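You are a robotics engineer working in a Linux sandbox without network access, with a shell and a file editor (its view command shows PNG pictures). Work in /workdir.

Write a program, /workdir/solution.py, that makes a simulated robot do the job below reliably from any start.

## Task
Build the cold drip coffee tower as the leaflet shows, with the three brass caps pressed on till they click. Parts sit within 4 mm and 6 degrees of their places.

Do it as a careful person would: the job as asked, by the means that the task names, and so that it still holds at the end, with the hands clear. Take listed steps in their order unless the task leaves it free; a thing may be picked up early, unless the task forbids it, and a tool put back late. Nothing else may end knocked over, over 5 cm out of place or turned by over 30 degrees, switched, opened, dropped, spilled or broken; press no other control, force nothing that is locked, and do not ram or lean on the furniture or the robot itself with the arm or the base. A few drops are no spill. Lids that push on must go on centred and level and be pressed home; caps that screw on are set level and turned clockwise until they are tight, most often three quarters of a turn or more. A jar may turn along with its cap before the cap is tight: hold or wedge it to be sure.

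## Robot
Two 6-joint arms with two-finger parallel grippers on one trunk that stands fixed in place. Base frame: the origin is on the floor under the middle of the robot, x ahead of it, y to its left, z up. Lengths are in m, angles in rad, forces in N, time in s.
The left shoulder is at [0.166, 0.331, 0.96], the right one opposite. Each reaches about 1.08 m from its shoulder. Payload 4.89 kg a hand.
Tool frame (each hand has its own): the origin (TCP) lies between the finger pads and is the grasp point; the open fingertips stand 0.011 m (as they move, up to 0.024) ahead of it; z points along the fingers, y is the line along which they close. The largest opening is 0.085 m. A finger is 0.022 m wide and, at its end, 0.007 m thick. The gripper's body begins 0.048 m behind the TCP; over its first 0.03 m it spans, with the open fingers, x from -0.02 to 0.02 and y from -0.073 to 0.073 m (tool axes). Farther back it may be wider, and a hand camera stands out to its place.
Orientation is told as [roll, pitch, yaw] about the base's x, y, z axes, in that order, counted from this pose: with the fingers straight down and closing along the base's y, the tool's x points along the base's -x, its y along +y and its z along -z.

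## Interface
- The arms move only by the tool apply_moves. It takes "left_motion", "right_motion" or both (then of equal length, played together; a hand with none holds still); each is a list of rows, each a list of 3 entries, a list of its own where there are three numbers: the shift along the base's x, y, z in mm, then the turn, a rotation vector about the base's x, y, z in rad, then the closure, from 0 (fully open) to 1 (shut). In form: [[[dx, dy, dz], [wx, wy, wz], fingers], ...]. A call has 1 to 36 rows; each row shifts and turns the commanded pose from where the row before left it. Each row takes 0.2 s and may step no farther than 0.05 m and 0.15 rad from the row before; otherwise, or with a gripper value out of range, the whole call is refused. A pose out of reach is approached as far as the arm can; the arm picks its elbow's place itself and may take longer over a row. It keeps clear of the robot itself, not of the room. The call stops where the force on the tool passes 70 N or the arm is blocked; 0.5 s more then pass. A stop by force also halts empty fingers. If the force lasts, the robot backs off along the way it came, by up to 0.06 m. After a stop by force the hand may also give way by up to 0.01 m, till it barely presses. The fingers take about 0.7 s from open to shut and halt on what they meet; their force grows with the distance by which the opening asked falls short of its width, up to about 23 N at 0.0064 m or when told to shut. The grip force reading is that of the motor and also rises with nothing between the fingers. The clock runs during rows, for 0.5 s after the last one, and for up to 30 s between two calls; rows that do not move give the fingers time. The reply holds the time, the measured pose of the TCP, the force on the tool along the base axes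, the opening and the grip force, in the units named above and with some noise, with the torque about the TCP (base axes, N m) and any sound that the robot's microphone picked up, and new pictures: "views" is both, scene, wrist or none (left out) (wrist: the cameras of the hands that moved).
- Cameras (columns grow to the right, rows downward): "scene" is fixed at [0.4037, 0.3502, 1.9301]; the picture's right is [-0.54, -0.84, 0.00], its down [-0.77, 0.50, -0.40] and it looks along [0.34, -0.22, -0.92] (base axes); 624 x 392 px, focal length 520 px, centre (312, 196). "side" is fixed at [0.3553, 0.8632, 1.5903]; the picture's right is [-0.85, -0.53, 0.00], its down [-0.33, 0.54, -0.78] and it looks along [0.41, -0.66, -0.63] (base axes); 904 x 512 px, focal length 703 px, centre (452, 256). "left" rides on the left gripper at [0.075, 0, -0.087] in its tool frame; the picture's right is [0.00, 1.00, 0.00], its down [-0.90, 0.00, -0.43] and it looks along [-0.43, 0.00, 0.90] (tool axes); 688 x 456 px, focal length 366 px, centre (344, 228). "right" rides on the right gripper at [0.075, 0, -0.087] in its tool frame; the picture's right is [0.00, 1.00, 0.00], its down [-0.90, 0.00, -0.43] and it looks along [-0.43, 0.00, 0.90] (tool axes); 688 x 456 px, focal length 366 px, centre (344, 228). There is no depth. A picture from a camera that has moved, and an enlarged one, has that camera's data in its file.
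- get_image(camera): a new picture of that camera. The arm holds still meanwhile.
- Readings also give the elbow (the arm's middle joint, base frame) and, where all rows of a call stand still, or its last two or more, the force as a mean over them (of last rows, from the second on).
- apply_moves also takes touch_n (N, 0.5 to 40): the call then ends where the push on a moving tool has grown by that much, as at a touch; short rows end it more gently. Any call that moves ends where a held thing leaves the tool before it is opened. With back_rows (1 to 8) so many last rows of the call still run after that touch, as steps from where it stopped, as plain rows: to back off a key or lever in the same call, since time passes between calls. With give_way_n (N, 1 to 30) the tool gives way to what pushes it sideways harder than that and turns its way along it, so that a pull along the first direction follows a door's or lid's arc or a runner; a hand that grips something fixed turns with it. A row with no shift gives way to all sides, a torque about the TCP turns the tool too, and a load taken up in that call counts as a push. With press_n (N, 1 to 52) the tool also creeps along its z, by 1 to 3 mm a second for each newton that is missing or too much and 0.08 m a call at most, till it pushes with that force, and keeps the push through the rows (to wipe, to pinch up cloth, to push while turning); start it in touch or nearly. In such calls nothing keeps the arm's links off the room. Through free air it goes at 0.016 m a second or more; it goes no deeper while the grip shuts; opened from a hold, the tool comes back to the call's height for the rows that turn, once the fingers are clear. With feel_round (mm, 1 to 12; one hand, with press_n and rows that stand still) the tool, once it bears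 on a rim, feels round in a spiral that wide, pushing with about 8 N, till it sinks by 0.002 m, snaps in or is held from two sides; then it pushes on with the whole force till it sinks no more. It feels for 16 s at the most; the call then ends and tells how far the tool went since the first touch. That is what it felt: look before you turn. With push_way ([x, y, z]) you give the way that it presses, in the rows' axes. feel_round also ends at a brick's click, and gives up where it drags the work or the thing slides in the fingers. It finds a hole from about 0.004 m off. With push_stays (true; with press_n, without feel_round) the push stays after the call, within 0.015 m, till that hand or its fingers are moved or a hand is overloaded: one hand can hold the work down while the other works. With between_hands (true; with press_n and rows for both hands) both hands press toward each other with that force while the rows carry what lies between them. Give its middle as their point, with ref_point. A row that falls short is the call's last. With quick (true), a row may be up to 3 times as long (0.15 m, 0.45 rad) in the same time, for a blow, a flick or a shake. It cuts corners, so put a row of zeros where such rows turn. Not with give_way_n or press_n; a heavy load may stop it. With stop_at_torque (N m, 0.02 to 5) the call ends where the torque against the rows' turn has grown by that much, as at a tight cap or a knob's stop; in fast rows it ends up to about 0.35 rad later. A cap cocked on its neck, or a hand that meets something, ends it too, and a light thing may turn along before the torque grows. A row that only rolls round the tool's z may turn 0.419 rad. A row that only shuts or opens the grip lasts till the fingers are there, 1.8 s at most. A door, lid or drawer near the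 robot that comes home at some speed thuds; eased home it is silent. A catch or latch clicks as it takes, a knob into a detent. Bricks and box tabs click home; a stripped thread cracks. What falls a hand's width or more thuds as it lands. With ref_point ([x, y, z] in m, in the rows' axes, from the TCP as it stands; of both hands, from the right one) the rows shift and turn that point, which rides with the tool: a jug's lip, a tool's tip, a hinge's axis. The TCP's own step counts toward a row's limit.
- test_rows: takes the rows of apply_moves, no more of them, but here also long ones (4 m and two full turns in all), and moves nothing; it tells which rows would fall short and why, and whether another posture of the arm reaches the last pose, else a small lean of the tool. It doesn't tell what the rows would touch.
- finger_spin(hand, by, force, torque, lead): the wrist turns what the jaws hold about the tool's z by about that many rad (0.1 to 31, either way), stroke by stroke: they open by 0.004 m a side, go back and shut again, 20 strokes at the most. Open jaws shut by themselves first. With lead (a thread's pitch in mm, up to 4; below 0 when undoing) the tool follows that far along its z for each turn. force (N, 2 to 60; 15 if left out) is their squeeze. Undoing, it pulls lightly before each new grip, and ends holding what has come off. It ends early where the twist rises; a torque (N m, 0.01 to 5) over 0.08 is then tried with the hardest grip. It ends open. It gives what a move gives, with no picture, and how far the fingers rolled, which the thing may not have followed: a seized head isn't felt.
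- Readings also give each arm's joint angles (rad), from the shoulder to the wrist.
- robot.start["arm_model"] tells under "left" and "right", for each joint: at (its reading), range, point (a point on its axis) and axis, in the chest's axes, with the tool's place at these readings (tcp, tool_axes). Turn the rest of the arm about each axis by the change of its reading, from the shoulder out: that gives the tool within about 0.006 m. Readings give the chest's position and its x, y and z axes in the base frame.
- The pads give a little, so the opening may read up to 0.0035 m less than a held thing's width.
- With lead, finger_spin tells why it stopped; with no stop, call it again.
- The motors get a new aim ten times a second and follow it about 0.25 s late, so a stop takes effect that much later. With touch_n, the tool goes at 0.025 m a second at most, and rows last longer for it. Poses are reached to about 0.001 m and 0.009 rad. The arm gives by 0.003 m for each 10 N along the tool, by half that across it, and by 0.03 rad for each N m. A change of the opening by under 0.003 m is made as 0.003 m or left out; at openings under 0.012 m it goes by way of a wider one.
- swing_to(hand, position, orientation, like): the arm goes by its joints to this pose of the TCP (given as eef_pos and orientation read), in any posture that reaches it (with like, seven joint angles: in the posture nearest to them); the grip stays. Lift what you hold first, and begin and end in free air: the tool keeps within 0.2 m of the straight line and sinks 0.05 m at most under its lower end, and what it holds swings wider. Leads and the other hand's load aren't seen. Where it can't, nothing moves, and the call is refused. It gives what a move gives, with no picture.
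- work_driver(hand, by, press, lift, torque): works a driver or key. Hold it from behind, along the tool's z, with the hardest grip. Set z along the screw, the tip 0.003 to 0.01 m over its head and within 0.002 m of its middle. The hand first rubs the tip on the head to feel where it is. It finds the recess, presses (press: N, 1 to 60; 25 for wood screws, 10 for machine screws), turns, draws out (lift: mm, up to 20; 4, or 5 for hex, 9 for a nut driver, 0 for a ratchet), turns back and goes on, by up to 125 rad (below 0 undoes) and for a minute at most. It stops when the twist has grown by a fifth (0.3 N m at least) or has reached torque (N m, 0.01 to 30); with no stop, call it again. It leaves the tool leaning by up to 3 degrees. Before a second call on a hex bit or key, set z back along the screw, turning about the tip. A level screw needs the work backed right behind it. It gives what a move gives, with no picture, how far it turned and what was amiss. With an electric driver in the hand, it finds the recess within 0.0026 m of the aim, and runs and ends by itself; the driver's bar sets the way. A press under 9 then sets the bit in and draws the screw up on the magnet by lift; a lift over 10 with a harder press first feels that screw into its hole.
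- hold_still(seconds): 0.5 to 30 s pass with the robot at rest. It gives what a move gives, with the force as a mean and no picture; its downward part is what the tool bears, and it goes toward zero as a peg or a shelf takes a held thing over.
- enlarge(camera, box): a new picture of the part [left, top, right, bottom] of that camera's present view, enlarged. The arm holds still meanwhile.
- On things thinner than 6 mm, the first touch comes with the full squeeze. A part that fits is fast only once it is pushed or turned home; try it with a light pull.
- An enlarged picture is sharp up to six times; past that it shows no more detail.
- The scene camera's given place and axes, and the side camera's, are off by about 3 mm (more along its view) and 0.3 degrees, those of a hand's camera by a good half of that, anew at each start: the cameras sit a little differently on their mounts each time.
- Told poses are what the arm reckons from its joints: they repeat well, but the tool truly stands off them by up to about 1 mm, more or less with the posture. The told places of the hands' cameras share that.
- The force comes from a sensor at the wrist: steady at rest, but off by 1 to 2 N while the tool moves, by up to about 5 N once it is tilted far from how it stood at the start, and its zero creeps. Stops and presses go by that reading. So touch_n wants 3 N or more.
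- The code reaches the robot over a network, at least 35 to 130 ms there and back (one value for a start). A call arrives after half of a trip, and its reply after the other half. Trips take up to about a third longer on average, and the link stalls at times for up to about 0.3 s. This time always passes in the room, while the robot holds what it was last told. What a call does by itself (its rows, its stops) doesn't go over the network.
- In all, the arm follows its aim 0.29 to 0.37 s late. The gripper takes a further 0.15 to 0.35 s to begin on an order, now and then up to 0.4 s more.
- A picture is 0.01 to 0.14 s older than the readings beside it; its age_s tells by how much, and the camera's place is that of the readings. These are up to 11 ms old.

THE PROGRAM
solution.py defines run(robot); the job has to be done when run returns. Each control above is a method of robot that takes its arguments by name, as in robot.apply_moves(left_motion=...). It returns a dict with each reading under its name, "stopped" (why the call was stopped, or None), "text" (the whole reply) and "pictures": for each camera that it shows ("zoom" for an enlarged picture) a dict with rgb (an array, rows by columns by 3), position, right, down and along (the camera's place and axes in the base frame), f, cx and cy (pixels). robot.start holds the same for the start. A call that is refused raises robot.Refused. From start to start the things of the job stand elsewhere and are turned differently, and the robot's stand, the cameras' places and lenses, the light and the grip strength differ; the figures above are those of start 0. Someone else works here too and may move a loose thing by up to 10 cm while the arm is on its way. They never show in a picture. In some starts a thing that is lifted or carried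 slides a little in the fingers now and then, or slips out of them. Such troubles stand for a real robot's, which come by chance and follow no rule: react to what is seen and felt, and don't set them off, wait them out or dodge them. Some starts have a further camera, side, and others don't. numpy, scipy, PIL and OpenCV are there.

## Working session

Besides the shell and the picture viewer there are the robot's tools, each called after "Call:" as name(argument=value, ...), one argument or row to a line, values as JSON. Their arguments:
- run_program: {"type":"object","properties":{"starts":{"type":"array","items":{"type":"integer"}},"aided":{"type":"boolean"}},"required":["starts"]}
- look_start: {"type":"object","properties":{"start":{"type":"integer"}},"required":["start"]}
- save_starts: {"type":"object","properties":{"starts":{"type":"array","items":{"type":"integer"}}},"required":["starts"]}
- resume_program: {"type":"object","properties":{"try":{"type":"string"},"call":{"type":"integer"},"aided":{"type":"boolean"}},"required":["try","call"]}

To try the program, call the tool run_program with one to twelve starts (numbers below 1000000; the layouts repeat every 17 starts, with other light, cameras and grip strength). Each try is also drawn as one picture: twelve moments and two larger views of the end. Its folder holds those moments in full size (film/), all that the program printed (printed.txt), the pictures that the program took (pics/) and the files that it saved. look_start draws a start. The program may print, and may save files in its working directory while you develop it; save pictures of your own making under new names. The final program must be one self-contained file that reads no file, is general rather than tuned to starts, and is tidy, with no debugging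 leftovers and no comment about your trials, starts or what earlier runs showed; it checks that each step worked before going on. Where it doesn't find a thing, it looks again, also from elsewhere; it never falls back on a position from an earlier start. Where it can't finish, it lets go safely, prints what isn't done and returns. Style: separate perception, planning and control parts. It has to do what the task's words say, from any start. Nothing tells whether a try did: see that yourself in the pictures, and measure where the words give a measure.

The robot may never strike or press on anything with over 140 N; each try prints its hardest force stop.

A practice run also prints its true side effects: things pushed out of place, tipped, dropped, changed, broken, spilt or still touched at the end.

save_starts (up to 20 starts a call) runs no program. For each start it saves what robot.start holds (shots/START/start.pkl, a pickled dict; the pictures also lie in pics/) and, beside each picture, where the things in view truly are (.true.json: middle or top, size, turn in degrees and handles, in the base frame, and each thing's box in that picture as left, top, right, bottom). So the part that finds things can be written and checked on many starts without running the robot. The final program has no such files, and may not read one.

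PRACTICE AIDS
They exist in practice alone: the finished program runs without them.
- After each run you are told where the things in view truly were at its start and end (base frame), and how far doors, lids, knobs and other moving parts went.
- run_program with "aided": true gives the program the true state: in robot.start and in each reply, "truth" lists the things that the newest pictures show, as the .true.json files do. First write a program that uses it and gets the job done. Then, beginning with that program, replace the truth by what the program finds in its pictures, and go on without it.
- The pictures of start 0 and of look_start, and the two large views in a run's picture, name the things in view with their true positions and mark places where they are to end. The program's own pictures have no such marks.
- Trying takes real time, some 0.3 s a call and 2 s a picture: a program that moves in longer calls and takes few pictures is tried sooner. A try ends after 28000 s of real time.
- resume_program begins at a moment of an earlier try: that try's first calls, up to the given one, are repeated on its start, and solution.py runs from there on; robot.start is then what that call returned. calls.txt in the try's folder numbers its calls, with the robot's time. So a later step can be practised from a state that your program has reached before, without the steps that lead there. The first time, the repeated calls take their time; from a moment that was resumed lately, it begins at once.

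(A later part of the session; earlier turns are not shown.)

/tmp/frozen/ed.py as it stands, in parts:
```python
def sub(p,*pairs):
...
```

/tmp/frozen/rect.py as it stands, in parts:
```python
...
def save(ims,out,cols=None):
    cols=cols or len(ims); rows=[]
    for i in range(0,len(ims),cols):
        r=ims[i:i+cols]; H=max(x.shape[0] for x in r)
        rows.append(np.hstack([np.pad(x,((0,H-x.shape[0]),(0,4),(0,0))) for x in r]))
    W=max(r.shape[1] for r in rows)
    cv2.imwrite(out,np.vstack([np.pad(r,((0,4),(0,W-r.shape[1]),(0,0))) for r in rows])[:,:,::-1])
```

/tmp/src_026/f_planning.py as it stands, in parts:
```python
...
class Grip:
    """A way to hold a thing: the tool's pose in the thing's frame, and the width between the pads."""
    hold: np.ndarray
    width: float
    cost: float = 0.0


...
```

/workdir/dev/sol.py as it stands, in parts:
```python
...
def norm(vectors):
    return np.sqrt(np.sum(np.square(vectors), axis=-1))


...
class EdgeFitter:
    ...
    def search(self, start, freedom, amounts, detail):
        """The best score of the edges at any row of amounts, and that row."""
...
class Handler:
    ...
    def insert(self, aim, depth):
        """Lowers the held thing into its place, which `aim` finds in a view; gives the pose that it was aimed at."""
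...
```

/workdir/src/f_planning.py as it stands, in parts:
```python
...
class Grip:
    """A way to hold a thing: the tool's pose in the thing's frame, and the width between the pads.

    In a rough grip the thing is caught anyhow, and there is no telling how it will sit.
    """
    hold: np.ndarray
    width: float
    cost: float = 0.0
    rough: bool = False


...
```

```bash
cd /workdir; cat > /tmp/low.py <<'E'
import glob,re,collections,numpy as np
D=collections.defaultdict(list)
for f in sorted(glob.glob('runs/02[0-6]_*/log.txt')):
    step=None; seq=[]
    for l in open(f):
        if l.startswith('STEP'):
            if seq: D[step].append(seq)
            step=re.sub(r' \d$','',l[5:].split(' #')[0]); seq=[]
        m=re.search(r'lowered to (-?[\d.]+)',l)
        if m: seq.append(float(m[1]))
    if seq: D[step].append(seq)
for k,v in D.items():
    last=np.array([s[-1] for s in v]); print(k,len(v),'multi',sum(len(s)>1 for s in v),'last pct',np.percentile(last,[0,10,50,90,100]).round(1),[s for s in v if len(s)>1 or s[-1]>2][:14])
E
python /tmp/low.py
```

```text
carafe 49 multi 0 last pct [-2.2 -0.3  0.1  0.3  3.4] [[3.4]]
funnel 41 multi 5 last pct [-1.  -0.2  0.5  1.1  1.5] [[0.6, 0.2], [1.5, -1.0], [0.8, -0.3], [0.8, -0.4], [1.0, -0.2]]
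long post 150 multi 6 last pct [-0.9 -0.5 -0.1  0.3  2.9] [[2.8, 2.9], [2.6, 2.4], [2.1], [13.0, -0.0], [10.8, 11.5, 14.6, 14.7, 14.6, -0.4], [8.6, 0.1], [14.6, 14.4, -0.5]]
lower plate 47 multi 7 last pct [-0.6 -0.5 -0.1  0.5 15.1] [[14.7, -0.3], [19.1, 14.3], [26.7, -0.6], [27.0, -0.4], [32.5, 5.1, 5.1], [26.5, -0.6], [18.1, 15.1]]
chamber 53 multi 7 last pct [-1.8 -0.2  0.1  0.5 23.7] [[23.8, 0.2], [22.8, 0.7], [24.0, 0.5], [24.1, 23.7], [22.9, 0.1], [23.2, 0.2], [23.1, 0.5]]
sieve 45 multi 5 last pct [-1.9 -0.3  0.   0.2  0.4] [[52.1, 52.0, 51.9, 52.0, 51.9, 52.1, 52.3, 51.8, 52.1, 51.9, 52.0, 51.7, 0.1], [51.9, 51.9, 52.4, 52.2, 51.7, 52.1, 52.3, 52.3, 52.1, 55.3, 52.3, 52.0, -0.3], [51.8, 52.0, 52.1, 51.9, 51.9, 51.9, 52.2, 51.9, 51.8, 52.0, 52.0, 51.8, -0.6], [51.5, 51.4, 51.4, 51.6, 51.5, 51.6, 51.6, 51.5, 51.5, 51.7, 51.2, 51.6, -1.1], [50.7, 51.2, 51.2, 51.3, 51.0, 51.4, 51.3, 51.6, 51.1, 51.5, 51.4, 56.0, -1.6]]
spreader 42 multi 0 last pct [-0.3 -0.2  0.   0.4  0.6] []
short post 133 multi 5 last pct [-2.  -0.6 -0.2  0.4  6.7] [[3.9, 3.8], [14.8, 14.7, 14.4, 14.0, 14.2, 13.7, 13.4, -2.0], [16.7, 16.3, 16.6, 0.6], [16.2, 16.1, 16.2, 16.2, 0.5], [11.9, 6.6, 6.7]]
upper plate 74 multi 2 last pct [-1.1 -0.4 -0.1  0.3  3.9] [[27.3, 0.2], [3.9], [26.2, 24.1, 26.8, 26.7, -0.1]]
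cap 140 multi 13 last pct [-4.2  0.   1.4  2.4  3.7] [[2.2], [2.4], [3.3, 3.3], [17.3, 17.0, 3.5, 3.7], [2.5], [2.1], [2.6, 2.7], [2.6, 2.8], [2.8, 3.1], [2.4], [2.5, 2.6], [3.2, 3.3], [2.3], [2.2]]
globe 37 multi 5 last pct [-1.6 -0.3  0.1  0.3 11.5] [[12.3, -0.3], [13.9, 0.3], [13.3, 0.2], [13.6, 0.8], [11.6, 11.5]]
stopper 37 multi 0 last pct [-1.5 -1.1 -1.  -0.7 -0.2] []
needle 33 multi 0 last pct [-1.6 -0.3  0.2  1.1  1.4] []
```

```bash
cd /workdir; grep -h -B22 -A12 "lowered to 1[0-9]" runs/026_start35/log.txt | cut -c1-200 | head -90
```

```text
    #72 t=180 {} |  {'heard': 'thud'} F [-2.6, -0.8, -0.4] z 985.2
    shut #74 0.0 24.3
  !! #74 harness drop
  look [840.2 136.3 762.3] 104 ('left11', array([ 887.4,  221.6, 1034.7])) {'long post': 1}
      verify left11 base 1 d [-0.  -0.1  0. ] w0.0 sup 0.72 n 296 lean 0.0 err [ 0.  -0.2  0.5] tilt 0
  look [813.7 511.3 756.4] 16 ('left12', array([769. , 435.5, 999.7])) {'long post': 1}
      best [813.2 490.7 821.3] lean 0 64(10)
  look [812.6 492.4 834.8] 30 ('left13', array([ 811.8,  572.4, 1052.3])) {'long post': 1}
      best [813.  490.7 821.5] lean 0 63(10) 35(10)
      sight long post [813.2 490.8 821. ] lean 0 yaw 0 sup 0.64 col 0.62 ov 0.36 err [ 0.2 -0.2 -0. ] tilt 0
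  SEARCH 80 long post from [815.2 510.3 831.2] looks 2 cpu 13 found [(array([813.2, 490.8, 821. ]), 0)] truth [((0.813, 0.491, 0.821), 0)]
STEP long post 2 #84 t=215 real=298 cpu=51
  plan long post [813.2 490.8 821. ] l38/h101/1.9
      pre c0.82 left14 long post 1 d [1.8 1.7 0. ] w0.0 sup 0.62 n 0 lean 0.0 err [ 2.   1.5 -0. ] tilt 0
      grasp left15 long post 1 d [-0.1  0.7  0. ] w0.0 sup 0.67 n 130 lean 0.0 err [ 1.9  2.2 -0. ] tilt 0
    shut #91 22.7 30.2
      fit_illusion left15 long post 1 d [ 0.4  0.6 -0.3] w0.0 sup 0.68 n 133 lean 0.0 err [ 2.3  2.8 -0.3] tilt 0
      hand left16 long post 1 d [-0.4 -0.3 -0.5] w0.2 sup 0.68 n 107 lean 0.3 err [ 2.3  3.2 -2. ] tilt 0
      hand left17 long post 1 d [-0.1  0.1 -0.1] w0.1 sup 0.74 n 104 lean 0.3 err [ 4.3 -0.8 -1.4] tilt 0
      fit_bearers left17 carafe 2 d [0.5 0.4 0. ] w0.0 sup 0.40 n 136 lean 0.0 err [0.1 0.1 0. ] tilt 0
      fit_bearers left17 base 1 d [-0.5  0.1  0. ] w0.0 sup 0.28 n 43 lean 0.0 err [0.  0.4 0.5] tilt 0
    #97 t=251 {'touch_n': 5} | stopped in row 10 (left hand): touch {} F [-2.1, -0.3, 0.5] z 876.6
    lowered to 14.6 lateral [-0.2 -0. ]
      hand left18 long post 1 d [-0.1  0.  -0. ] w0.1 sup 0.64 n 101 lean 0.3 err [ 4.  -1.  -0.9] tilt 0
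      fit_bearers left18 carafe 2 d [1.1 0.3 0. ] w0.0 sup 0.45 n 157 lean 0.0 err [ 0.7 -0.1  0. ] tilt 0
      fit_bearers left18 base 1 d [ 0.1 -0.1  0. ] w0.0 sup 0.18 n 40 lean 0.0 err [ 1.2 -0.   0.5] tilt 0
    #101 t=257 {'touch_n': 5} | stopped in row 10 (left hand): touch {} F [-1.9, 0.1, 1.0] z 876.3
    lowered to 14.4 lateral [-0.3  0. ]
      hand left19 long post 1 d [ 0.4 -0.1  0.3] w0.1 sup 0.69 n 100 lean 0.1 err [ 4.6 -1.3 -0.5] tilt 0
      fit_bearers left19 carafe 2 d [1.2 0.1 0. ] w0.0 sup 0.45 n 154 lean 0.0 err [ 0.8 -0.2  0. ] tilt 0
      fit_bearers left19 base 1 d [ 0.1 -0.3  0. ] w0.0 sup 0.26 n 41 lean 0.0 err [ 1.3 -0.3  0.5] tilt 0
    #105 t=265 {'touch_n': 5} | stopped in row 20 (left hand): touch {} F [-1.5, 0.1, 0.7] z 861.2
    lowered to -0.5 lateral [-0.1  0.3]
      verify left20 long post 1 d [-0.2  0.1  0. ] w0.0 sup 0.70 n 202 lean 0.0 err [ 3.8 -0.6  0. ] tilt 0
STEP long post 1 #108 t=270 real=352 cpu=53
  plan long post [837.8 590.2 831. ] l38/h101/1.9
      pre c0.84 left21 long post 1 d [-1.3 -1.4  0. ] w0.0 sup 0.81 n 0 lean 0.0 err [ 1.6 -1.2  0. ] tilt 0
      grasp left22 long post 1 d [0.4 0.2 0. ] w0.0 sup 0.77 n 133 lean 0.0 err [ 2. -1.  0.] tilt 0
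    shut #114 22.7 29.9
      fit_illusion left22 long post 1 d [ 0.2 -0.1 -0.1] w0.0 sup 0.77 n 134 lean 0.0 err [ 2.2 -1.1 -0.1] tilt 0
--
      fit_bearers left41 base 1 d [ 0.1 -0.2  0. ] w0.0 sup 0.30 n 77 lean 0.0 err [-0.7 -1.   0.5] tilt 0
    #183 t=475 {'touch_n': 5} | stopped in row 18 (left hand): touch {} F [4.9, 4.5, -0.4] z 834.7
    lowered to 0.2 lateral [-0.2  0. ]
      verify left42 long post 1 d [-0.3  0.   0. ] w0.0 sup 0.79 n 203 lean 0.0 err [-0.6 -1.2  0. ] tilt 0
STEP lower plate #186 t=480 real=585 cpu=94
  plan plate [750.8 369.3 771. ] l0/h12/1.6
  look [827.5 140.5 902. ] 16 ('left43', array([ 746.7,  141.5, 1126.8])) {}
      verify left43 long post 1 d [1.5 1.  0. ] w0.0 sup 0.77 n 197 lean 0.0 err [ 0.9 -0.2  0. ] tilt 0
      verify left43 long post 1 d [-1.2  0.2  0. ] w0.0 sup 0.80 n 197 lean 0.0 err [ 0.1 -0.5  0. ] tilt 0
      verify left43 long post 1 d [-1.9  0.5  0. ] w0.0 sup 0.76 n 201 lean 0.0 err [ 1.9 -0.1  0. ] tilt 0
      verify left43 carafe 1 d [0.5 0.2 0. ] w0.0 sup 0.60 n 287 lean 0.0 err [ 0.1 -0.1  0. ] tilt 0
      pre c0.93 left44 plate 1 d [-0.2  0.1  0. ] w0.0 sup 0.86 n 0 lean 0.0 err [ 0.6 -0.5  0. ] tilt 0
      grasp left45 plate 1 d [0.  0.1 0. ] w0.0 sup 0.93 n 68 lean 0.0 err [ 0.7 -0.4  0. ] tilt 0
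    shut #195 61.199999999999996 29.0
      fit_illusion left45 plate 1 d [-0.1 -0.   0.1] w0.0 sup 0.96 n 68 lean 0.0 err [ 0.6 -0.5  0.1] tilt 0
      hand left46 plate 1 d [-0.1  0.8  0.5] w0.3 sup 0.92 n 52 lean 0.4 err [0.3 0.  0.1] tilt 0
      hand left47 plate 1 d [-0.1  0.7  0.5] w0.2 sup 0.80 n 52 lean 0.3 err [ 0.2 -0.1  0.6] tilt 0
      fit_bearers left47 long post 3 d [ 1.7 -1.4  0. ] w0.1 sup 0.44 n 54 lean 0.0 err [ 2.6 -1.7  0. ] tilt 0
      fit_bearers left47 long post 1 d [0. 0. 0.] w0.0 sup 0.00 n 0 lean 0.0 err [ 2.6 -1.7  0. ] tilt 0
      fit_bearers left47 long post 1 d [-0.1  0.2  0. ] w0.0 sup 0.41 n 54 lean 0.0 err [ 1.9 -1.8  0. ] tilt 0
      fit_bearers left47 long post 1 d [0. 0. 0.] w0.0 sup 0.00 n 0 lean 0.0 err [ 3.7 -1.4  0. ] tilt 0
    #201 t=515 {'touch_n': 5} | stopped in row 14 (left hand): touch {} F [-0.5, 0.5, -2.4] z 925.7
    lowered to 18.1 lateral [-0.6  0.2]
    #202 t=517 {'touch_n': 10} | stopped in row 5 (left hand): touch {} F [-0.3, 0.4, -0.6] z 922.7
    lowered to 15.1 lateral [0.5 0.5]
      verify left48 plate 1 d [-0.8  2.7  0. ] w0.7 sup 0.34 n 159 lean 0.0 err [-0.2 -2.6 -9. ] tilt 11
STEP chamber #205 t=522 real=633 cpu=96
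  plan chamber [ 753.  -266.3  780. ] r30/h81/1.9
      pre c0.49 right16 chamber 1 d [0.1 0.5 0. ] w0.0 sup 0.76 n 0 lean 0.0 err [ 0.  -0.8  0. ] tilt 0
      grasp right17 chamber 1 d [-0.1  0.1  0. ] w0.0 sup 0.79 n 240 lean 0.0 err [-0.  -0.7  0. ] tilt 0
    shut #213 54.8 29.6
      fit_illusion right17 chamber 1 d [ 0.2  0.  -0.2] w0.0 sup 0.79 n 240 lean 0.0 err [ 0.2 -0.7 -0.2] tilt 0
      hand right18 chamber 1 d [-0.1 -0.1 -0.1] w0.1 sup 0.70 n 236 lean 0.2 err [ 0.7 -0.8 -0.4] tilt 0
      SLID right19 chamber 1 d [-30.5 -18.6   8.3] w29.6 sup 0.45 n 234 lean 29.3 err [ 0.   0.4 -0.1] tilt 30
      fit_bearers right19 plate 5 d [0.6 1.2 0. ] w0.0 sup 0.09 n 252 lean 0.0 err [  0.4 -10.4  -8. ] tilt 11
      fit_bearers right19 plate 1 d [0.1 0.1 0. ] w0.0 sup 0.07 n 116 lean 0.0 err [ -0.1 -11.5  -8. ] tilt 11
  !! #217 the tower isn't where it was
--
      fit_bearers right67 plate 1 d [-0.1  0.1  0. ] w0.0 sup 0.13 n 123 lean 0.0 err [ -3.3 -11.5  -7. ] tilt 11
  !! #395 the tower isn't where it was
  GIVEUP chamber too many setbacks
      hand right68 chamber 1 d [-0.1 -0.1 -0.3] w0.1 sup 0.74 n 230 lean 0.1 err [-0.3 -0.5  0.3] tilt 0
    #400 t=1046 {'touch_n': 5} | stopped in row 17 (right hand): touch {} F [-1.1, 0.7, -0.2] z 864.6
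    lowered to 23.1 lateral [ 0.6 -0.2]
    #401 t=1050 {'touch_n': 10} | stopped in row 14 (right hand): touch {} F [-1.1, 0.2, 2.0] z 842.0
    lowered to 0.5 lateral [0.5 0.3]
      verify right69 chamber 1 d [0.6 0.2 0. ] w0.0 sup 0.78 n 206 lean 0.0 err [ 0.6 -0.4  0. ] tilt 0
  look [841.3 135.7 762.3] 104 ('left57', array([601. , 275.8, 956.9])) {}
      verify left57 base 1 d [1.4 0.8 0. ] w0.0 sup 0.50 n 129 lean 0.0 err [2.6 0.2 0.5] tilt 0
```

```bash
cd /workdir; grep -c "lowered to 5[0-2]" runs/02[0-6]_*/log.txt | grep -v ":0"; f=$(grep -l "lowered to 5[0-2]" runs/02[3-6]_*/log.txt | head -1); echo $f; awk '/^STEP sieve/{p=1} /^STEP spreader/{p=0} p' $f | cut -c1-170 | head -40; echo ...;  awk '/^STEP sieve/{p=1} /^STEP spreader/{p=0} p' $f | cut -c1-170 | tail -24
```

```text
runs/025_start15/log.txt:58
runs/025_start15/log.txt
STEP sieve #210 t=596 real=1483 cpu=113
  plan sieve [ 789.9 -178.2  771. ] l22/h72/3.4
      pre c0.83 left40 sieve 1 d [-0.3 -0.3  0. ] w0.0 sup 0.89 n 0 lean 0.0 err [-0.5 -0.5  0. ] tilt 0
      grasp left41 sieve 1 d [-0.1 -0.2  0. ] w0.0 sup 0.83 n 189 lean 0.0 err [-0.6 -0.7  0. ] tilt 0
    shut #218 55.9 24.9
      fit_illusion left41 sieve 1 d [ 0.7 -0.4 -0.7] w0.0 sup 0.82 n 189 lean 0.0 err [ 0.1 -1.1 -0.7] tilt 0
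      hand left42 sieve 1 d [ 0.1  0.1 -0.2] w0.1 sup 0.79 n 181 lean 0.1 err [ 0.3 -0.8 -0.3] tilt 0
      hand left43 sieve 1 d [-0.2  0.2 -0.2] w0.3 sup 0.76 n 180 lean 0.3 err [ 0.7 -0.9 -0.7] tilt 1
      fit_bearers left43 chamber 5 d [0.7 0.2 0. ] w0.0 sup 0.49 n 410 lean 0.0 err [-0.1 -0.8  0. ] tilt 0
      fit_bearers left43 chamber 1 d [0.1 0.1 0. ] w0.0 sup 0.53 n 193 lean 0.0 err [ 0.1 -0.7  0. ] tilt 0
    #224 t=632 {'touch_n': 5} | stopped in row 8 (left hand): touch {} F [-0.3, 0.0, 0.8] z 1016.8
    lowered to 52.1 lateral [-0.6  0.1]
      hand left44 sieve 1 d [-0.4  0.2 -0.2] w0.5 sup 0.72 n 179 lean 0.2 err [ 0.3 -1.2 -0.7] tilt 0
      fit_bearers left44 chamber 5 d [0.3 0.2 0. ] w0.1 sup 0.54 n 390 lean 0.0 err [-0.5 -0.8  0. ] tilt 0
      fit_bearers left44 chamber 1 d [0.2 0.1 0. ] w0.0 sup 0.58 n 174 lean 0.0 err [-0.3 -0.7  0. ] tilt 0
    #228 t=638 {'touch_n': 5} | stopped in row 9 (left hand): touch {} F [-0.1, -0.3, 0.9] z 1016.7
    lowered to 52.0 lateral [-0.2  0.6]
      hand left45 sieve 1 d [-0.5  0.1 -0.2] w0.6 sup 0.68 n 180 lean 0.3 err [ 0.7 -0.9 -0.3] tilt 1
      fit_bearers left45 chamber 5 d [0.3 0.2 0. ] w0.1 sup 0.50 n 392 lean 0.0 err [-0.5 -0.9  0. ] tilt 0
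      fit_bearers left45 chamber 1 d [0.2 0.1 0. ] w0.0 sup 0.57 n 173 lean 0.0 err [-0.3 -0.8  0. ] tilt 0
    #232 t=644 {'touch_n': 5} | stopped in row 8 (left hand): touch {} F [-0.5, 0.1, 1.1] z 1016.6
    lowered to 51.9 lateral [-0.1  0.4]
      hand left46 sieve 1 d [-0.4  0.2 -0.2] w0.5 sup 0.69 n 180 lean 0.5 err [ 0.8 -0.5 -0.4] tilt 1
      fit_bearers left46 chamber 5 d [0.5 0.2 0. ] w0.0 sup 0.54 n 397 lean 0.0 err [-0.3 -0.9  0. ] tilt 0
      fit_bearers left46 chamber 1 d [0.2 0.1 0. ] w0.0 sup 0.60 n 182 lean 0.0 err [-0.1 -0.8  0. ] tilt 0
    #236 t=651 {'touch_n': 5} | stopped in row 8 (left hand): touch {} F [-0.2, 0.2, 0.9] z 1016.7
    lowered to 52.0 lateral [0.2 0.2]
      hand left47 sieve 1 d [-0.5  0.2 -0.2] w0.6 sup 0.74 n 179 lean 0.2 err [-0.1 -0.4 -0.1] tilt 0
      fit_bearers left47 chamber 5 d [0.4 0.2 0. ] w0.1 sup 0.53 n 386 lean 0.0 err [-0.3 -0.9  0. ] tilt 0
      fit_bearers left47 chamber 1 d [0.2 0.1 0. ] w0.0 sup 0.58 n 167 lean 0.0 err [-0.1 -0.8  0. ] tilt 0
    #240 t=657 {'touch_n': 5} | stopped in row 9 (left hand): touch {} F [-0.2, 0.5, 1.1] z 1016.6
    lowered to 51.9 lateral [0.  0.2]
      hand left48 sieve 1 d [-0.3  0.2 -0.2] w0.4 sup 0.77 n 179 lean 0.3 err [ 0.9 -0.9 -0.7] tilt 1
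      fit_bearers left48 chamber 5 d [0.5 0.2 0. ] w0.0 sup 0.54 n 400 lean 0.0 err [-0.3 -0.9  0. ] tilt 0
      fit_bearers left48 chamber 1 d [0.2 0.1 0. ] w0.0 sup 0.57 n 174 lean 0.0 err [-0.1 -0.7  0. ] tilt 0
    #244 t=663 {'touch_n': 5} | stopped in row 9 (left hand): touch {} F [-0.5, 0.1, 0.3] z 1016.8
    lowered to 52.1 lateral [ 0.2 -0.4]
      hand left49 sieve 1 d [-0.4  0.2 -0.1] w0.4 sup 0.78 n 179 lean 0.2 err [-0.2 -0.5 -0.8] tilt 0
      fit_bearers left49 chamber 5 d [0.4 0.2 0. ] w0.0 sup 0.56 n 374 lean 0.0 err [-0.4 -0.8  0. ] tilt 0
      fit_bearers left49 chamber 1 d [0.2 0.1 0. ] w0.0 sup 0.61 n 174 lean 0.0 err [-0.2 -0.7  0. ] tilt 0
...
      fit_bearers left155 chamber 1 d [-0.9 -0.2  0. ] w0.0 sup 0.51 n 179 lean 0.0 err [ 1.1 -0.6  0. ] tilt 0
    #602 t=1290 {'touch_n': 5} | stopped in row 6 (left hand): touch {} F [-0.1, 0.0, 0.9] z 1019.8
    lowered to 56.0 lateral [-0.1 -0.4]
  !! #603 the sieve doesn't go in
      SLID left156 sieve 1 d [25.9 -9.6  6.8] w28.5 sup 0.71 n 176 lean 28.1 err [ 2.2 -1.7 -1.4] tilt 28
      hand left157 sieve 1 d [-0.3  0.2  0.3] w0.2 sup 0.72 n 178 lean 0.5 err [ 0.9 -0.4 -2.5] tilt 1
    #610 t=1311 {'touch_n': 5} | stopped in row 10 (left hand): touch {} F [-0.9, 0.9, 1.2] z 813.1
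    lowered to -1.6 lateral [-0.1 -0.2]
      verify left158 sieve 1 d [-1.4  1.1  0. ] w0.0 sup 0.89 n 185 lean 0.0 err [-0.4  0.1  0. ] tilt 0
  look [929.   52.6 762.3] 104 ('left159', array([928.4, 288.8, 929.8])) {}
      verify left159 base 1 d [-0.1  0.2  0. ] w0.2 sup 0.65 n 143 lean 0.0 err [-0.6 -0.9  0.5] tilt 0
STEP sieve #616 t=1323 real=3300 cpu=165
  plan sieve [678.6  21.1 771. ] l22/h72/3.4
      pre c0.71 left160 sieve 1 d [-0.1  0.2  0. ] w0.0 sup 0.87 n 0 lean 0.0 err [-0.5  0.3  0. ] tilt 0
      grasp left161 sieve 1 d [ 0.1 -0.3  0. ] w0.0 sup 0.86 n 189 lean 0.0 err [-0.5 -0.   0. ] tilt 0
    shut #623 55.9 24.2
      fit_illusion left161 sieve 1 d [ 0.4 -0.1 -0.4] w0.0 sup 0.85 n 189 lean 0.0 err [-0.1 -0.2 -0.4] tilt 0
      hand left162 sieve 1 d [-0.2 -0.  -0.1] w0.3 sup 0.84 n 178 lean 0.3 err [-0.4 -0.7  0. ] tilt 0
      hand left163 sieve 1 d [-0.1  0.  -0.2] w0.2 sup 0.74 n 180 lean 0.1 err [ 0.3 -0.1 -0.9] tilt 0
      fit_bearers left163 chamber 5 d [-0.5  0.1  0. ] w0.0 sup 0.44 n 417 lean 0.0 err [ 1.8 -1.   0. ] tilt 0
      fit_bearers left163 chamber 1 d [-0.8 -0.   0. ] w0.0 sup 0.55 n 197 lean 0.0 err [ 1. -1.  0.] tilt 0
    #629 t=1358 {'touch_n': 5} | stopped in row 28 (left hand): touch {} F [-0.7, 0.2, 1.8] z 964.3
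    lowered to -0.0 lateral [0.7 0.5]
      verify left164 sieve 1 d [0.6 0.3 0. ] w0.0 sup 0.85 n 161 lean 0.0 err [-0.4 -0.7  0. ] tilt 0
```

```bash
cd /workdir; ls runs/025_start15/pics | grep left | sed -n '43,45p;163,164p'; grep -n "STEP\|DROP\|SEARCH\|GIVEUP\|!!" runs/025_start15/log.txt | cut -c1-200 | head -50
```

```text
1042_left.json
1042_left.png
104_left.json
344_left.json
344_left.png
1:STEP carafe #16 t=23 real=113 cpu=21
14:STEP funnel #33 t=78 real=200 cpu=22
21:  DROP funnel row 8 32 [ 964.3 -263.8  898.6] lean 5
23:  !! #47 harness drop
36:  SEARCH 55 ['funnel'] looks 10 found [] truth [((0.947, -0.263, 0.835), 0)]
37:  GIVEUP funnel not found
38:STEP long post 1 #78 t=239 real=580 cpu=69
51:STEP long post 2 #95 t=289 real=709 cpu=79
64:STEP long post 0 #110 t=336 real=840 cpu=90
71:  DROP long post 0 row 5 37 [921.7 472.  916.3] lean 0
74:  !! #122 harness drop
81:  SEARCH 129 ['long post'] looks 2 found [('long post', array([1029.8,  488.2,  751.3]), 90)] truth [((1.03, 0.489, 0.752), 90)]
82:STEP long post 0 #135 t=398 real=998 cpu=101
93:STEP long post 0 #154 t=448 real=1127 cpu=107
106:STEP lower plate #173 t=497 real=1242 cpu=109
126:STEP chamber #193 t=551 real=1364 cpu=111
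139:STEP sieve #210 t=596 real=1483 cpu=113
221:  !! #279 the sieve doesn't go in
228:STEP sieve #290 t=744 real=1877 cpu=125
313:  !! #360 the sieve doesn't go in
321:STEP sieve #373 t=890 real=2242 cpu=136
400:  !! #439 the sieve doesn't go in
408:STEP sieve #452 t=1029 real=2587 cpu=144
493:  !! #522 the sieve doesn't go in
501:STEP sieve #535 t=1177 real=2942 cpu=154
583:  !! #603 the sieve doesn't go in
591:STEP sieve #616 t=1323 real=3300 cpu=165
604:STEP spreader #632 t=1363 real=3358 cpu=168
611:  DROP spreader row 3 28 [ 704.7 -114.8  794.3] lean 0
613:  !! #645 harness drop
620:  SEARCH 652 ['spreader'] looks 1 found [('spreader', array([ 703.8, -116.3,  752.5]), 0)] truth [((0.704, -0.116, 0.752), 0)]
621:STEP spreader #654 t=1404 real=3420 cpu=171
634:STEP short post 1 #670 t=1439 real=3495 cpu=173
647:STEP short post 2 #687 t=1479 real=3582 cpu=175
660:STEP short post 0 #702 t=1513 real=3658 cpu=176
667:  DROP short post 0 row 6 28 [903.6 336.5 896.1] lean 0
669:  !! #714 harness drop
679:  SEARCH 721 ['short post'] looks 2 found [('short post', array([969.8, 362.3, 751.5]), 90)] truth [((0.905, 0.337, 0.843), 0), ((0.97, 0.363, 0.751), 90)]
680:STEP short post 0 #725 t=1562 real=3754 cpu=187
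734:STEP upper plate #774 t=1661 real=3988 cpu=197
745:STEP upper plate #790 t=1701 real=4062 cpu=199
759:  !! #800 the plate can't be put there as it is held
766:STEP upper plate #810 t=1740 real=4137 cpu=201
788:STEP cap 1 #827 t=1785 real=4220 cpu=203
795:  DROP cap 1 row 7 45 [672.9 124.1 790.1] lean 81
797:  !! #841 harness drop
803:  SEARCH 848 ['cap'] looks 1 found [('cap', array([712.7, 198.1, 754. ]), 0)] truth []
804:STEP cap 1 #852 t=1850 real=4310 cpu=210
821:STEP cap 2 #872 t=1919 real=4538 cpu=221
832:STEP cap 2 #891 t=1967 real=4626 cpu=225
```

```bash
cd /workdir; ls runs/025_start15/pics/*left.png | sed 's/.*\///' | sort -n | sed -n '40,46p;160,166p'; sed -n 501,602p runs/025_start15/log.txt | grep "lowered\|plan\|!!" | cut -c1-120; sed -n 139,222p runs/025_start15/log.txt | grep "lowered\|plan\|!!" | cut -c1-120
```

```text
233_left.png
255_left.png
259_left.png
262_left.png
264_left.png
268_left.png
272_left.png
672_left.png
675_left.png
678_left.png
681_left.png
683_left.png
688_left.png
691_left.png
  plan sieve [678.8  21.6 771. ] l22/h72/3.4
    lowered to 50.7 lateral [0.1 0.1]
    lowered to 51.2 lateral [ 0.6 -0.5]
    lowered to 51.2 lateral [0.1 0.1]
    lowered to 51.3 lateral [-0.2 -0.1]
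    lowered to 51.0 lateral [-0.1  0.1]
    lowered to 51.4 lateral [0.3 0.3]
    lowered to 51.3 lateral [-0.4 -0.1]
    lowered to 51.6 lateral [ 0.4 -0.9]
    lowered to 51.1 lateral [-0.2  0.1]
    lowered to 51.5 lateral [0.3 0. ]
    lowered to 51.4 lateral [-0.5 -0.1]
    lowered to 56.0 lateral [-0.1 -0.4]
  !! #603 the sieve doesn't go in
    lowered to -1.6 lateral [-0.1 -0.2]
  plan sieve [678.6  21.1 771. ] l22/h72/3.4
    lowered to -0.0 lateral [0.7 0.5]
  plan sieve [ 789.9 -178.2  771. ] l22/h72/3.4
    lowered to 52.1 lateral [-0.6  0.1]
    lowered to 52.0 lateral [-0.2  0.6]
    lowered to 51.9 lateral [-0.1  0.4]
    lowered to 52.0 lateral [0.2 0.2]
    lowered to 51.9 lateral [0.  0.2]
    lowered to 52.1 lateral [ 0.2 -0.4]
    lowered to 52.3 lateral [ 0.4 -0.1]
    lowered to 51.8 lateral [-0.1 -0.1]
    lowered to 52.1 lateral [0.  0.2]
    lowered to 51.9 lateral [ 0.6 -0.2]
    lowered to 52.0 lateral [-0.5  0. ]
    lowered to 51.7 lateral [-0.2 -0.2]
  !! #279 the sieve doesn't go in
```

```bash
cd /workdir; python - <<'E'
from PIL import Image
import glob
fs=sorted(glob.glob('runs/025_start15/pics/*left.png'),key=lambda f:int(f.split('/')[-1].split('_')[0]))
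ims=[Image.open(fs[k]).rotate(180) for k in (43,44,163,164)]
print([fs[k] for k in (43,44,163,164)])
W,H=ims[0].size; M=Image.new('RGB',(2*W,2*H))
for i,im in enumerate(ims): M.paste(im,(i%2*W,i//2*H))
M.save('/tmp/v.png')
E
```

```text
['runs/025_start15/pics/264_left.png', 'runs/025_start15/pics/268_left.png', 'runs/025_start15/pics/683_left.png', 'runs/025_start15/pics/688_left.png']
```

View /tmp/v.png

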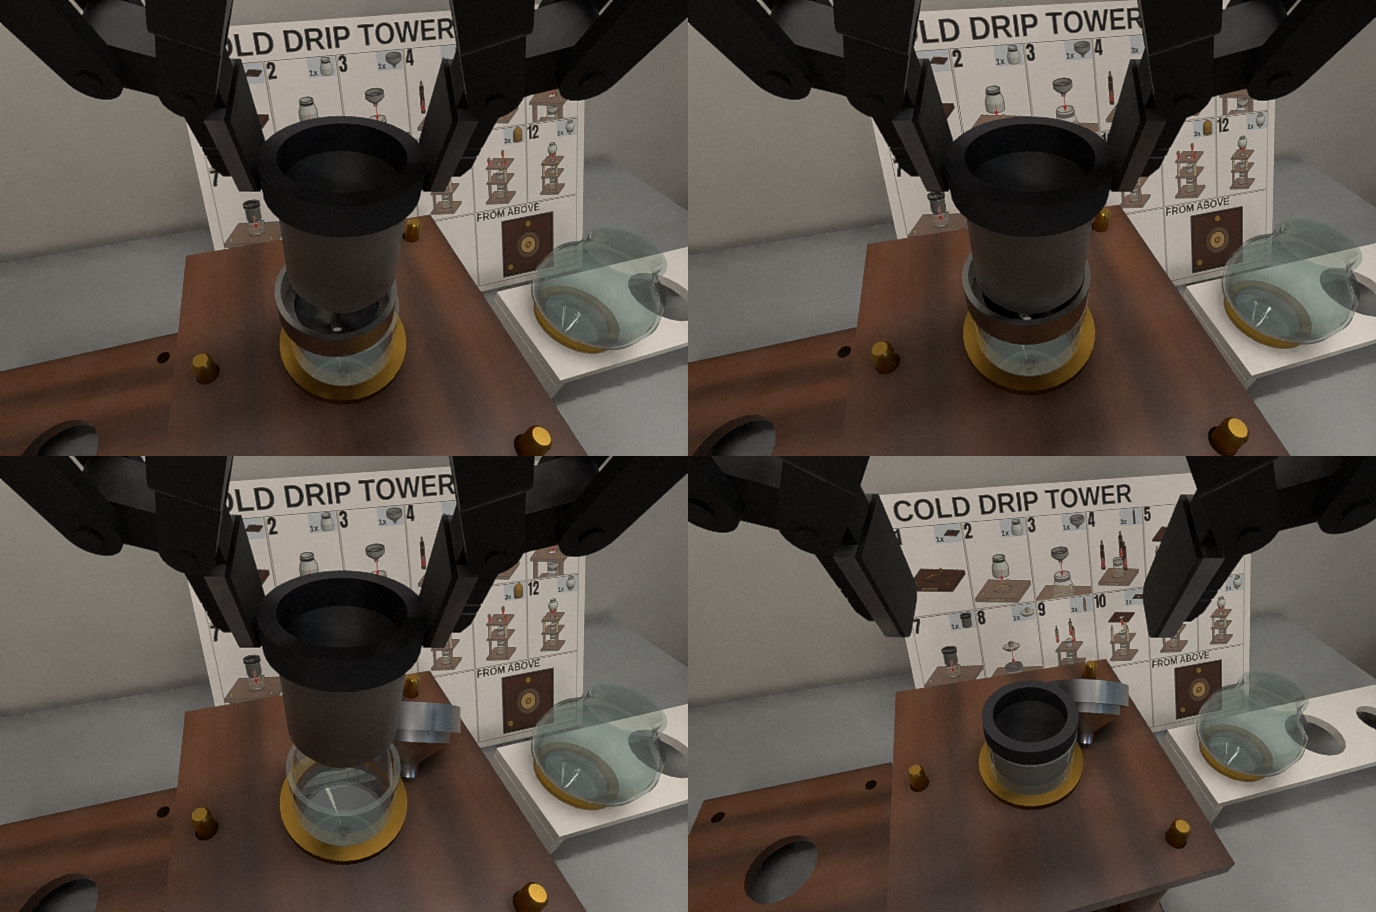

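```bash
cd /workdir; cat > /tmp/ver.py <<'E'
import glob,re,collections,numpy as np
D=collections.defaultdict(list)
for f in sorted(glob.glob('runs/02[0-6]_*/log.txt')):
    prev=''
    for l in open(f):
        m=re.search(r'verify (\S+) (.+?) 1 d \[(.*?)\] w\S+ sup (\S+) n (\d+) lean (\S+)(.*)',l)
        if m:
            after='placed' if 'lowered' in prev or 'touch' in prev or '#' in prev else 'look'
            D[m[2],after].append((float(m[4]),int(m[5]),np.linalg.norm(np.array(m[3].split(),float)),f[5:16],m[7].strip()))
        prev=l
for k,v in sorted(D.items()):
    s=np.array([x[0] for x in v]); d=np.array([x[2] for x in v])
    print(k,len(v),'sup',np.percentile(s,[0,2,10,50]).round(2),'d',np.percentile(d,[50,90,100]).round(1))
    for x in sorted(v):
        if x[0]<.47 and k[0]!='cap' or x[2]>2.6: print('      ',x[0],x[1],'%.1f'%x[2],x[3],x[4])
E
python /tmp/ver.py
```

```text
('base', 'look') 148 sup [0.11 0.45 0.52 0.66] d [0.4 1.2 2.4]
       0.11 123 0.1 025_start0/ err [20.  30.4  0.5] tilt 0
       0.41 175 0.6 025_start16 err [0.1 0.1 0.5] tilt 0
       0.44 175 0.3 025_start16 err [0.8 0.1 0.5] tilt 0
       0.45 151 0.3 023_start25 
       0.45 175 0.6 025_start16 err [ 0.7 -0.1  0.5] tilt 0
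       0.46 175 0.1 025_start16 err [0.8 0.  0.5] tilt 0
('cap', 'look') 125 sup [0.42 0.56 0.71 0.84] d [1.4 2.7 3.8]
       0.42 68 2.8 025_start12 
       0.69 16 2.7 022_start14 
       0.71 16 3.3 026_start33 
       0.73 11 3.5 026_start29 
       0.73 11 3.8 023_start24 
       0.73 69 3.5 025_start2/ 
       0.74 35 3.3 023_start22 
       0.78 31 2.7 021_start12 
       0.78 72 2.8 021_start10 
       0.8 69 3.2 022_start2/ 
       0.84 69 2.9 022_start3/ 
       0.85 68 2.6 021_start4/ 
       0.86 69 3.1 020_start8/ 
       0.89 65 2.8 022_start7/ 
       1.0 60 2.8 022_start7/ 
       1.0 60 3.8 026_start29 
('cap', 'placed') 147 sup [0.   0.44 0.58 0.72] d [1.  1.7 5.2]
       0.5 72 3.9 026_start34 
       0.69 75 5.2 025_start0/ 
       0.75 87 2.7 022_start6/ 
       0.77 30 3.5 020_start8/ 
       0.82 91 2.7 022_start15 
('carafe', 'look') 45 sup [0.38 0.4  0.41 0.55] d [0.9 1.4 3.6]
       0.38 102 1.0 022_start14 err [ 0.6 -0.3  0. ] tilt 0
       0.4 97 0.8 021_start12 err [ 0.1 -1.2  0. ] tilt 0
       0.4 141 0.8 022_start6/ err [-2.2  0.4 -0. ] tilt 0
       0.41 94 0.8 021_start9/ err [ 0. -0.  0.] tilt 0
       0.41 107 1.0 023_start24 
       0.42 106 1.3 026_start29 err [0.3 0.8 0. ] tilt 0
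       0.43 109 0.5 023_start27 
       0.44 106 1.3 023_start17 
       0.45 96 1.7 023_start26 
       0.45 120 1.1 023_start25 
       0.46 288 0.8 025_start6/ err [ 0.7 -0.4  0. ] tilt 0
       0.46 290 1.2 025_start6/ err [ 1.2 -1.   0. ] tilt 0
       0.51 289 3.6 026_start30 err [ 3.5  1.9 -2. ] tilt 4
('carafe', 'placed') 48 sup [0.36 0.37 0.5  0.62] d [0.5 1.1 3.7]
       0.36 285 0.3 026_start30 err [ 6.6  3.8 -2. ] tilt 4
       0.37 290 0.4 026_start36 err [ 0.1 -0.4  0. ] tilt 0
       0.49 266 3.7 026_start34 err [-0.9 -0.4  0. ] tilt 0
('chamber', 'look') 44 sup [0.16 0.25 0.75 0.88] d [0.8 1.5 2.3]
       0.16 231 0.4 026_start36 err [-1.7 16.8 -0.5] tilt 75
       0.26 237 0.8 026_start29 err [ -3.9  -0.5 -15. ] tilt 18
('chamber', 'placed') 53 sup [0.08 0.23 0.64 0.76] d [0.6 0.9 1.9]
       0.08 248 1.9 026_start36 err [-0.1 16.9 -0.5] tilt 75
       0.22 182 0.4 026_start29 err [ -4.3  -0.3 -15. ] tilt 18
('funnel', 'look') 36 sup [0.67 0.68 0.7  0.75] d [0.7 1.7 2. ]
('funnel', 'placed') 40 sup [0.64 0.65 0.65 0.7 ] d [0.6 1.1 1.3]
('globe', 'look') 34 sup [0.7  0.71 0.75 0.78] d [0.7 1.3 2.2]
('globe', 'placed') 37 sup [0.56 0.56 0.58 0.64] d [0.6 1.1 1.7]
('long post', 'look') 144 sup [0.6  0.61 0.71 0.83] d [0.6 1.2 2. ]
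('long post', 'placed') 150 sup [0.59 0.68 0.73 0.8 ] d [0.4 0.8 1.6]
('needle', 'look') 32 sup [0.75 0.77 0.81 0.88] d [0.8 1.6 2.6]
('needle', 'placed') 33 sup [0.82 0.83 0.85 0.88] d [0.7 2.  2.6]
       0.91 95 2.6 021_start10 
('plate', 'placed') 121 sup [0.34 0.83 0.88 0.95] d [0.6 1.1 2.8]
       0.34 159 2.8 026_start35 err [-0.2 -2.6 -9. ] tilt 11
       0.86 195 2.7 021_start5/ err [ 0.3 -0.3  0. ] tilt 0
('short post', 'look') 140 sup [0.04 0.77 0.8  0.86] d [0.7 1.4 5.4]
       0.04 194 0.5 023_start17 
       0.15 205 1.3 026_start35 err [  21.9 -382.2  157. ] tilt 0
       0.81 192 5.4 025_start15 err [-0.8 -0.4  0. ] tilt 0
('short post', 'placed') 133 sup [0.06 0.57 0.66 0.75] d [0.5 0.8 2.1]
       0.06 196 1.5 023_start17 
       0.19 201 1.6 026_start35 err [  20.4 -384.6  157. ] tilt 0
('sieve', 'look') 41 sup [0.11 0.49 0.7  0.79] d [1.  1.8 3.1]
       0.11 183 1.1 026_start29 err [18.   5.4  9.8] tilt 85
       0.73 100 3.1 026_start29 err [-0.7 -1.8 -0. ] tilt 0
('sieve', 'placed') 45 sup [0.07 0.7  0.81 0.86] d [0.6 1.1 2. ]
       0.07 201 0.3 026_start29 err [19.2  4.8  9.8] tilt 85
('spreader', 'look') 41 sup [0.06 0.6  0.77 0.84] d [0.5 1.4 1.7]
       0.06 122 0.1 026_start33 err [-23.1  24.   15.5] tilt 0
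('spreader', 'placed') 42 sup [0.01 0.52 0.71 0.78] d [0.5 1.  2.7]
       0.01 169 0.1 026_start33 err [-23.1  24.1  15.5] tilt 0
       0.8 121 2.7 023_start19 
('stopper', 'look') 32 sup [0.71 0.72 0.74 0.77] d [0.9 1.8 1.9]
('stopper', 'placed') 37 sup [0.09 0.5  0.67 0.72] d [1.1 1.6 2.9]
       0.09 171 2.9 026_start34 err [-19.1   6.1  19.6] tilt 0
```

```bash
cd /workdir; cp -r src /tmp/src_026b; cat dev/ed.py; head -30 src/a_geometry.py; cat > /tmp/e1.py <<'E'
import sys; sys.path.insert(0,'dev')
from ed import sub
sub('src/f_planning.py',
 (('    """A way to hold a thing: the tool\'s pose in the thing\'s frame, and the width between the pads.\n','    hold: np.ndarray\n    width: float\n    cost: float = 0.0\n'),
  '    """A way to hold a thing: the tool\'s pose in the thing\'s frame, and the width between the pads."""\n'),
)
E
sed -n 1,12p /dev/null
```

```text
def sub(p,*pairs):
    p='/workdir/'+p; s=open(p).read()
    for a,b in pairs:
        if isinstance(a,tuple):
            i=s.index(a[0]); j=s.index(a[1],i) if a[1] else len(s); s=s[:i]+b+s[j:]
        else:
            assert a in s,(p,a[:70]); s=s.replace(a,b)
    open(p,'w').write(s)
"""Builds the cold drip coffee tower with two arms.

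The parts of this file: geometry, the kit's shapes, the world model, perception,
planning, control and the job itself.  Lengths are in metres, tables of shapes
in millimetres, and poses are 4 x 4 matrices in the robot's base frame.
"""
import itertools
from collections import Counter
from dataclasses import dataclass
from functools import cache, cached_property, partial

import cv2
import numpy as np
from scipy import ndimage
from scipy.sparse.csgraph import dijkstra
from scipy.spatial.transform import Rotation

# ============================================================================
# Geometry
# ============================================================================

MM = 0.001
DEG = np.pi / 180
X, Y, Z = np.eye(3)
HANDS = ("left", "right")


def frame(position=(0, 0, 0), rotation=np.eye(3)):
    pose = np.eye(4)
    pose[:3, :3], pose[:3, 3] = rotation, position
```

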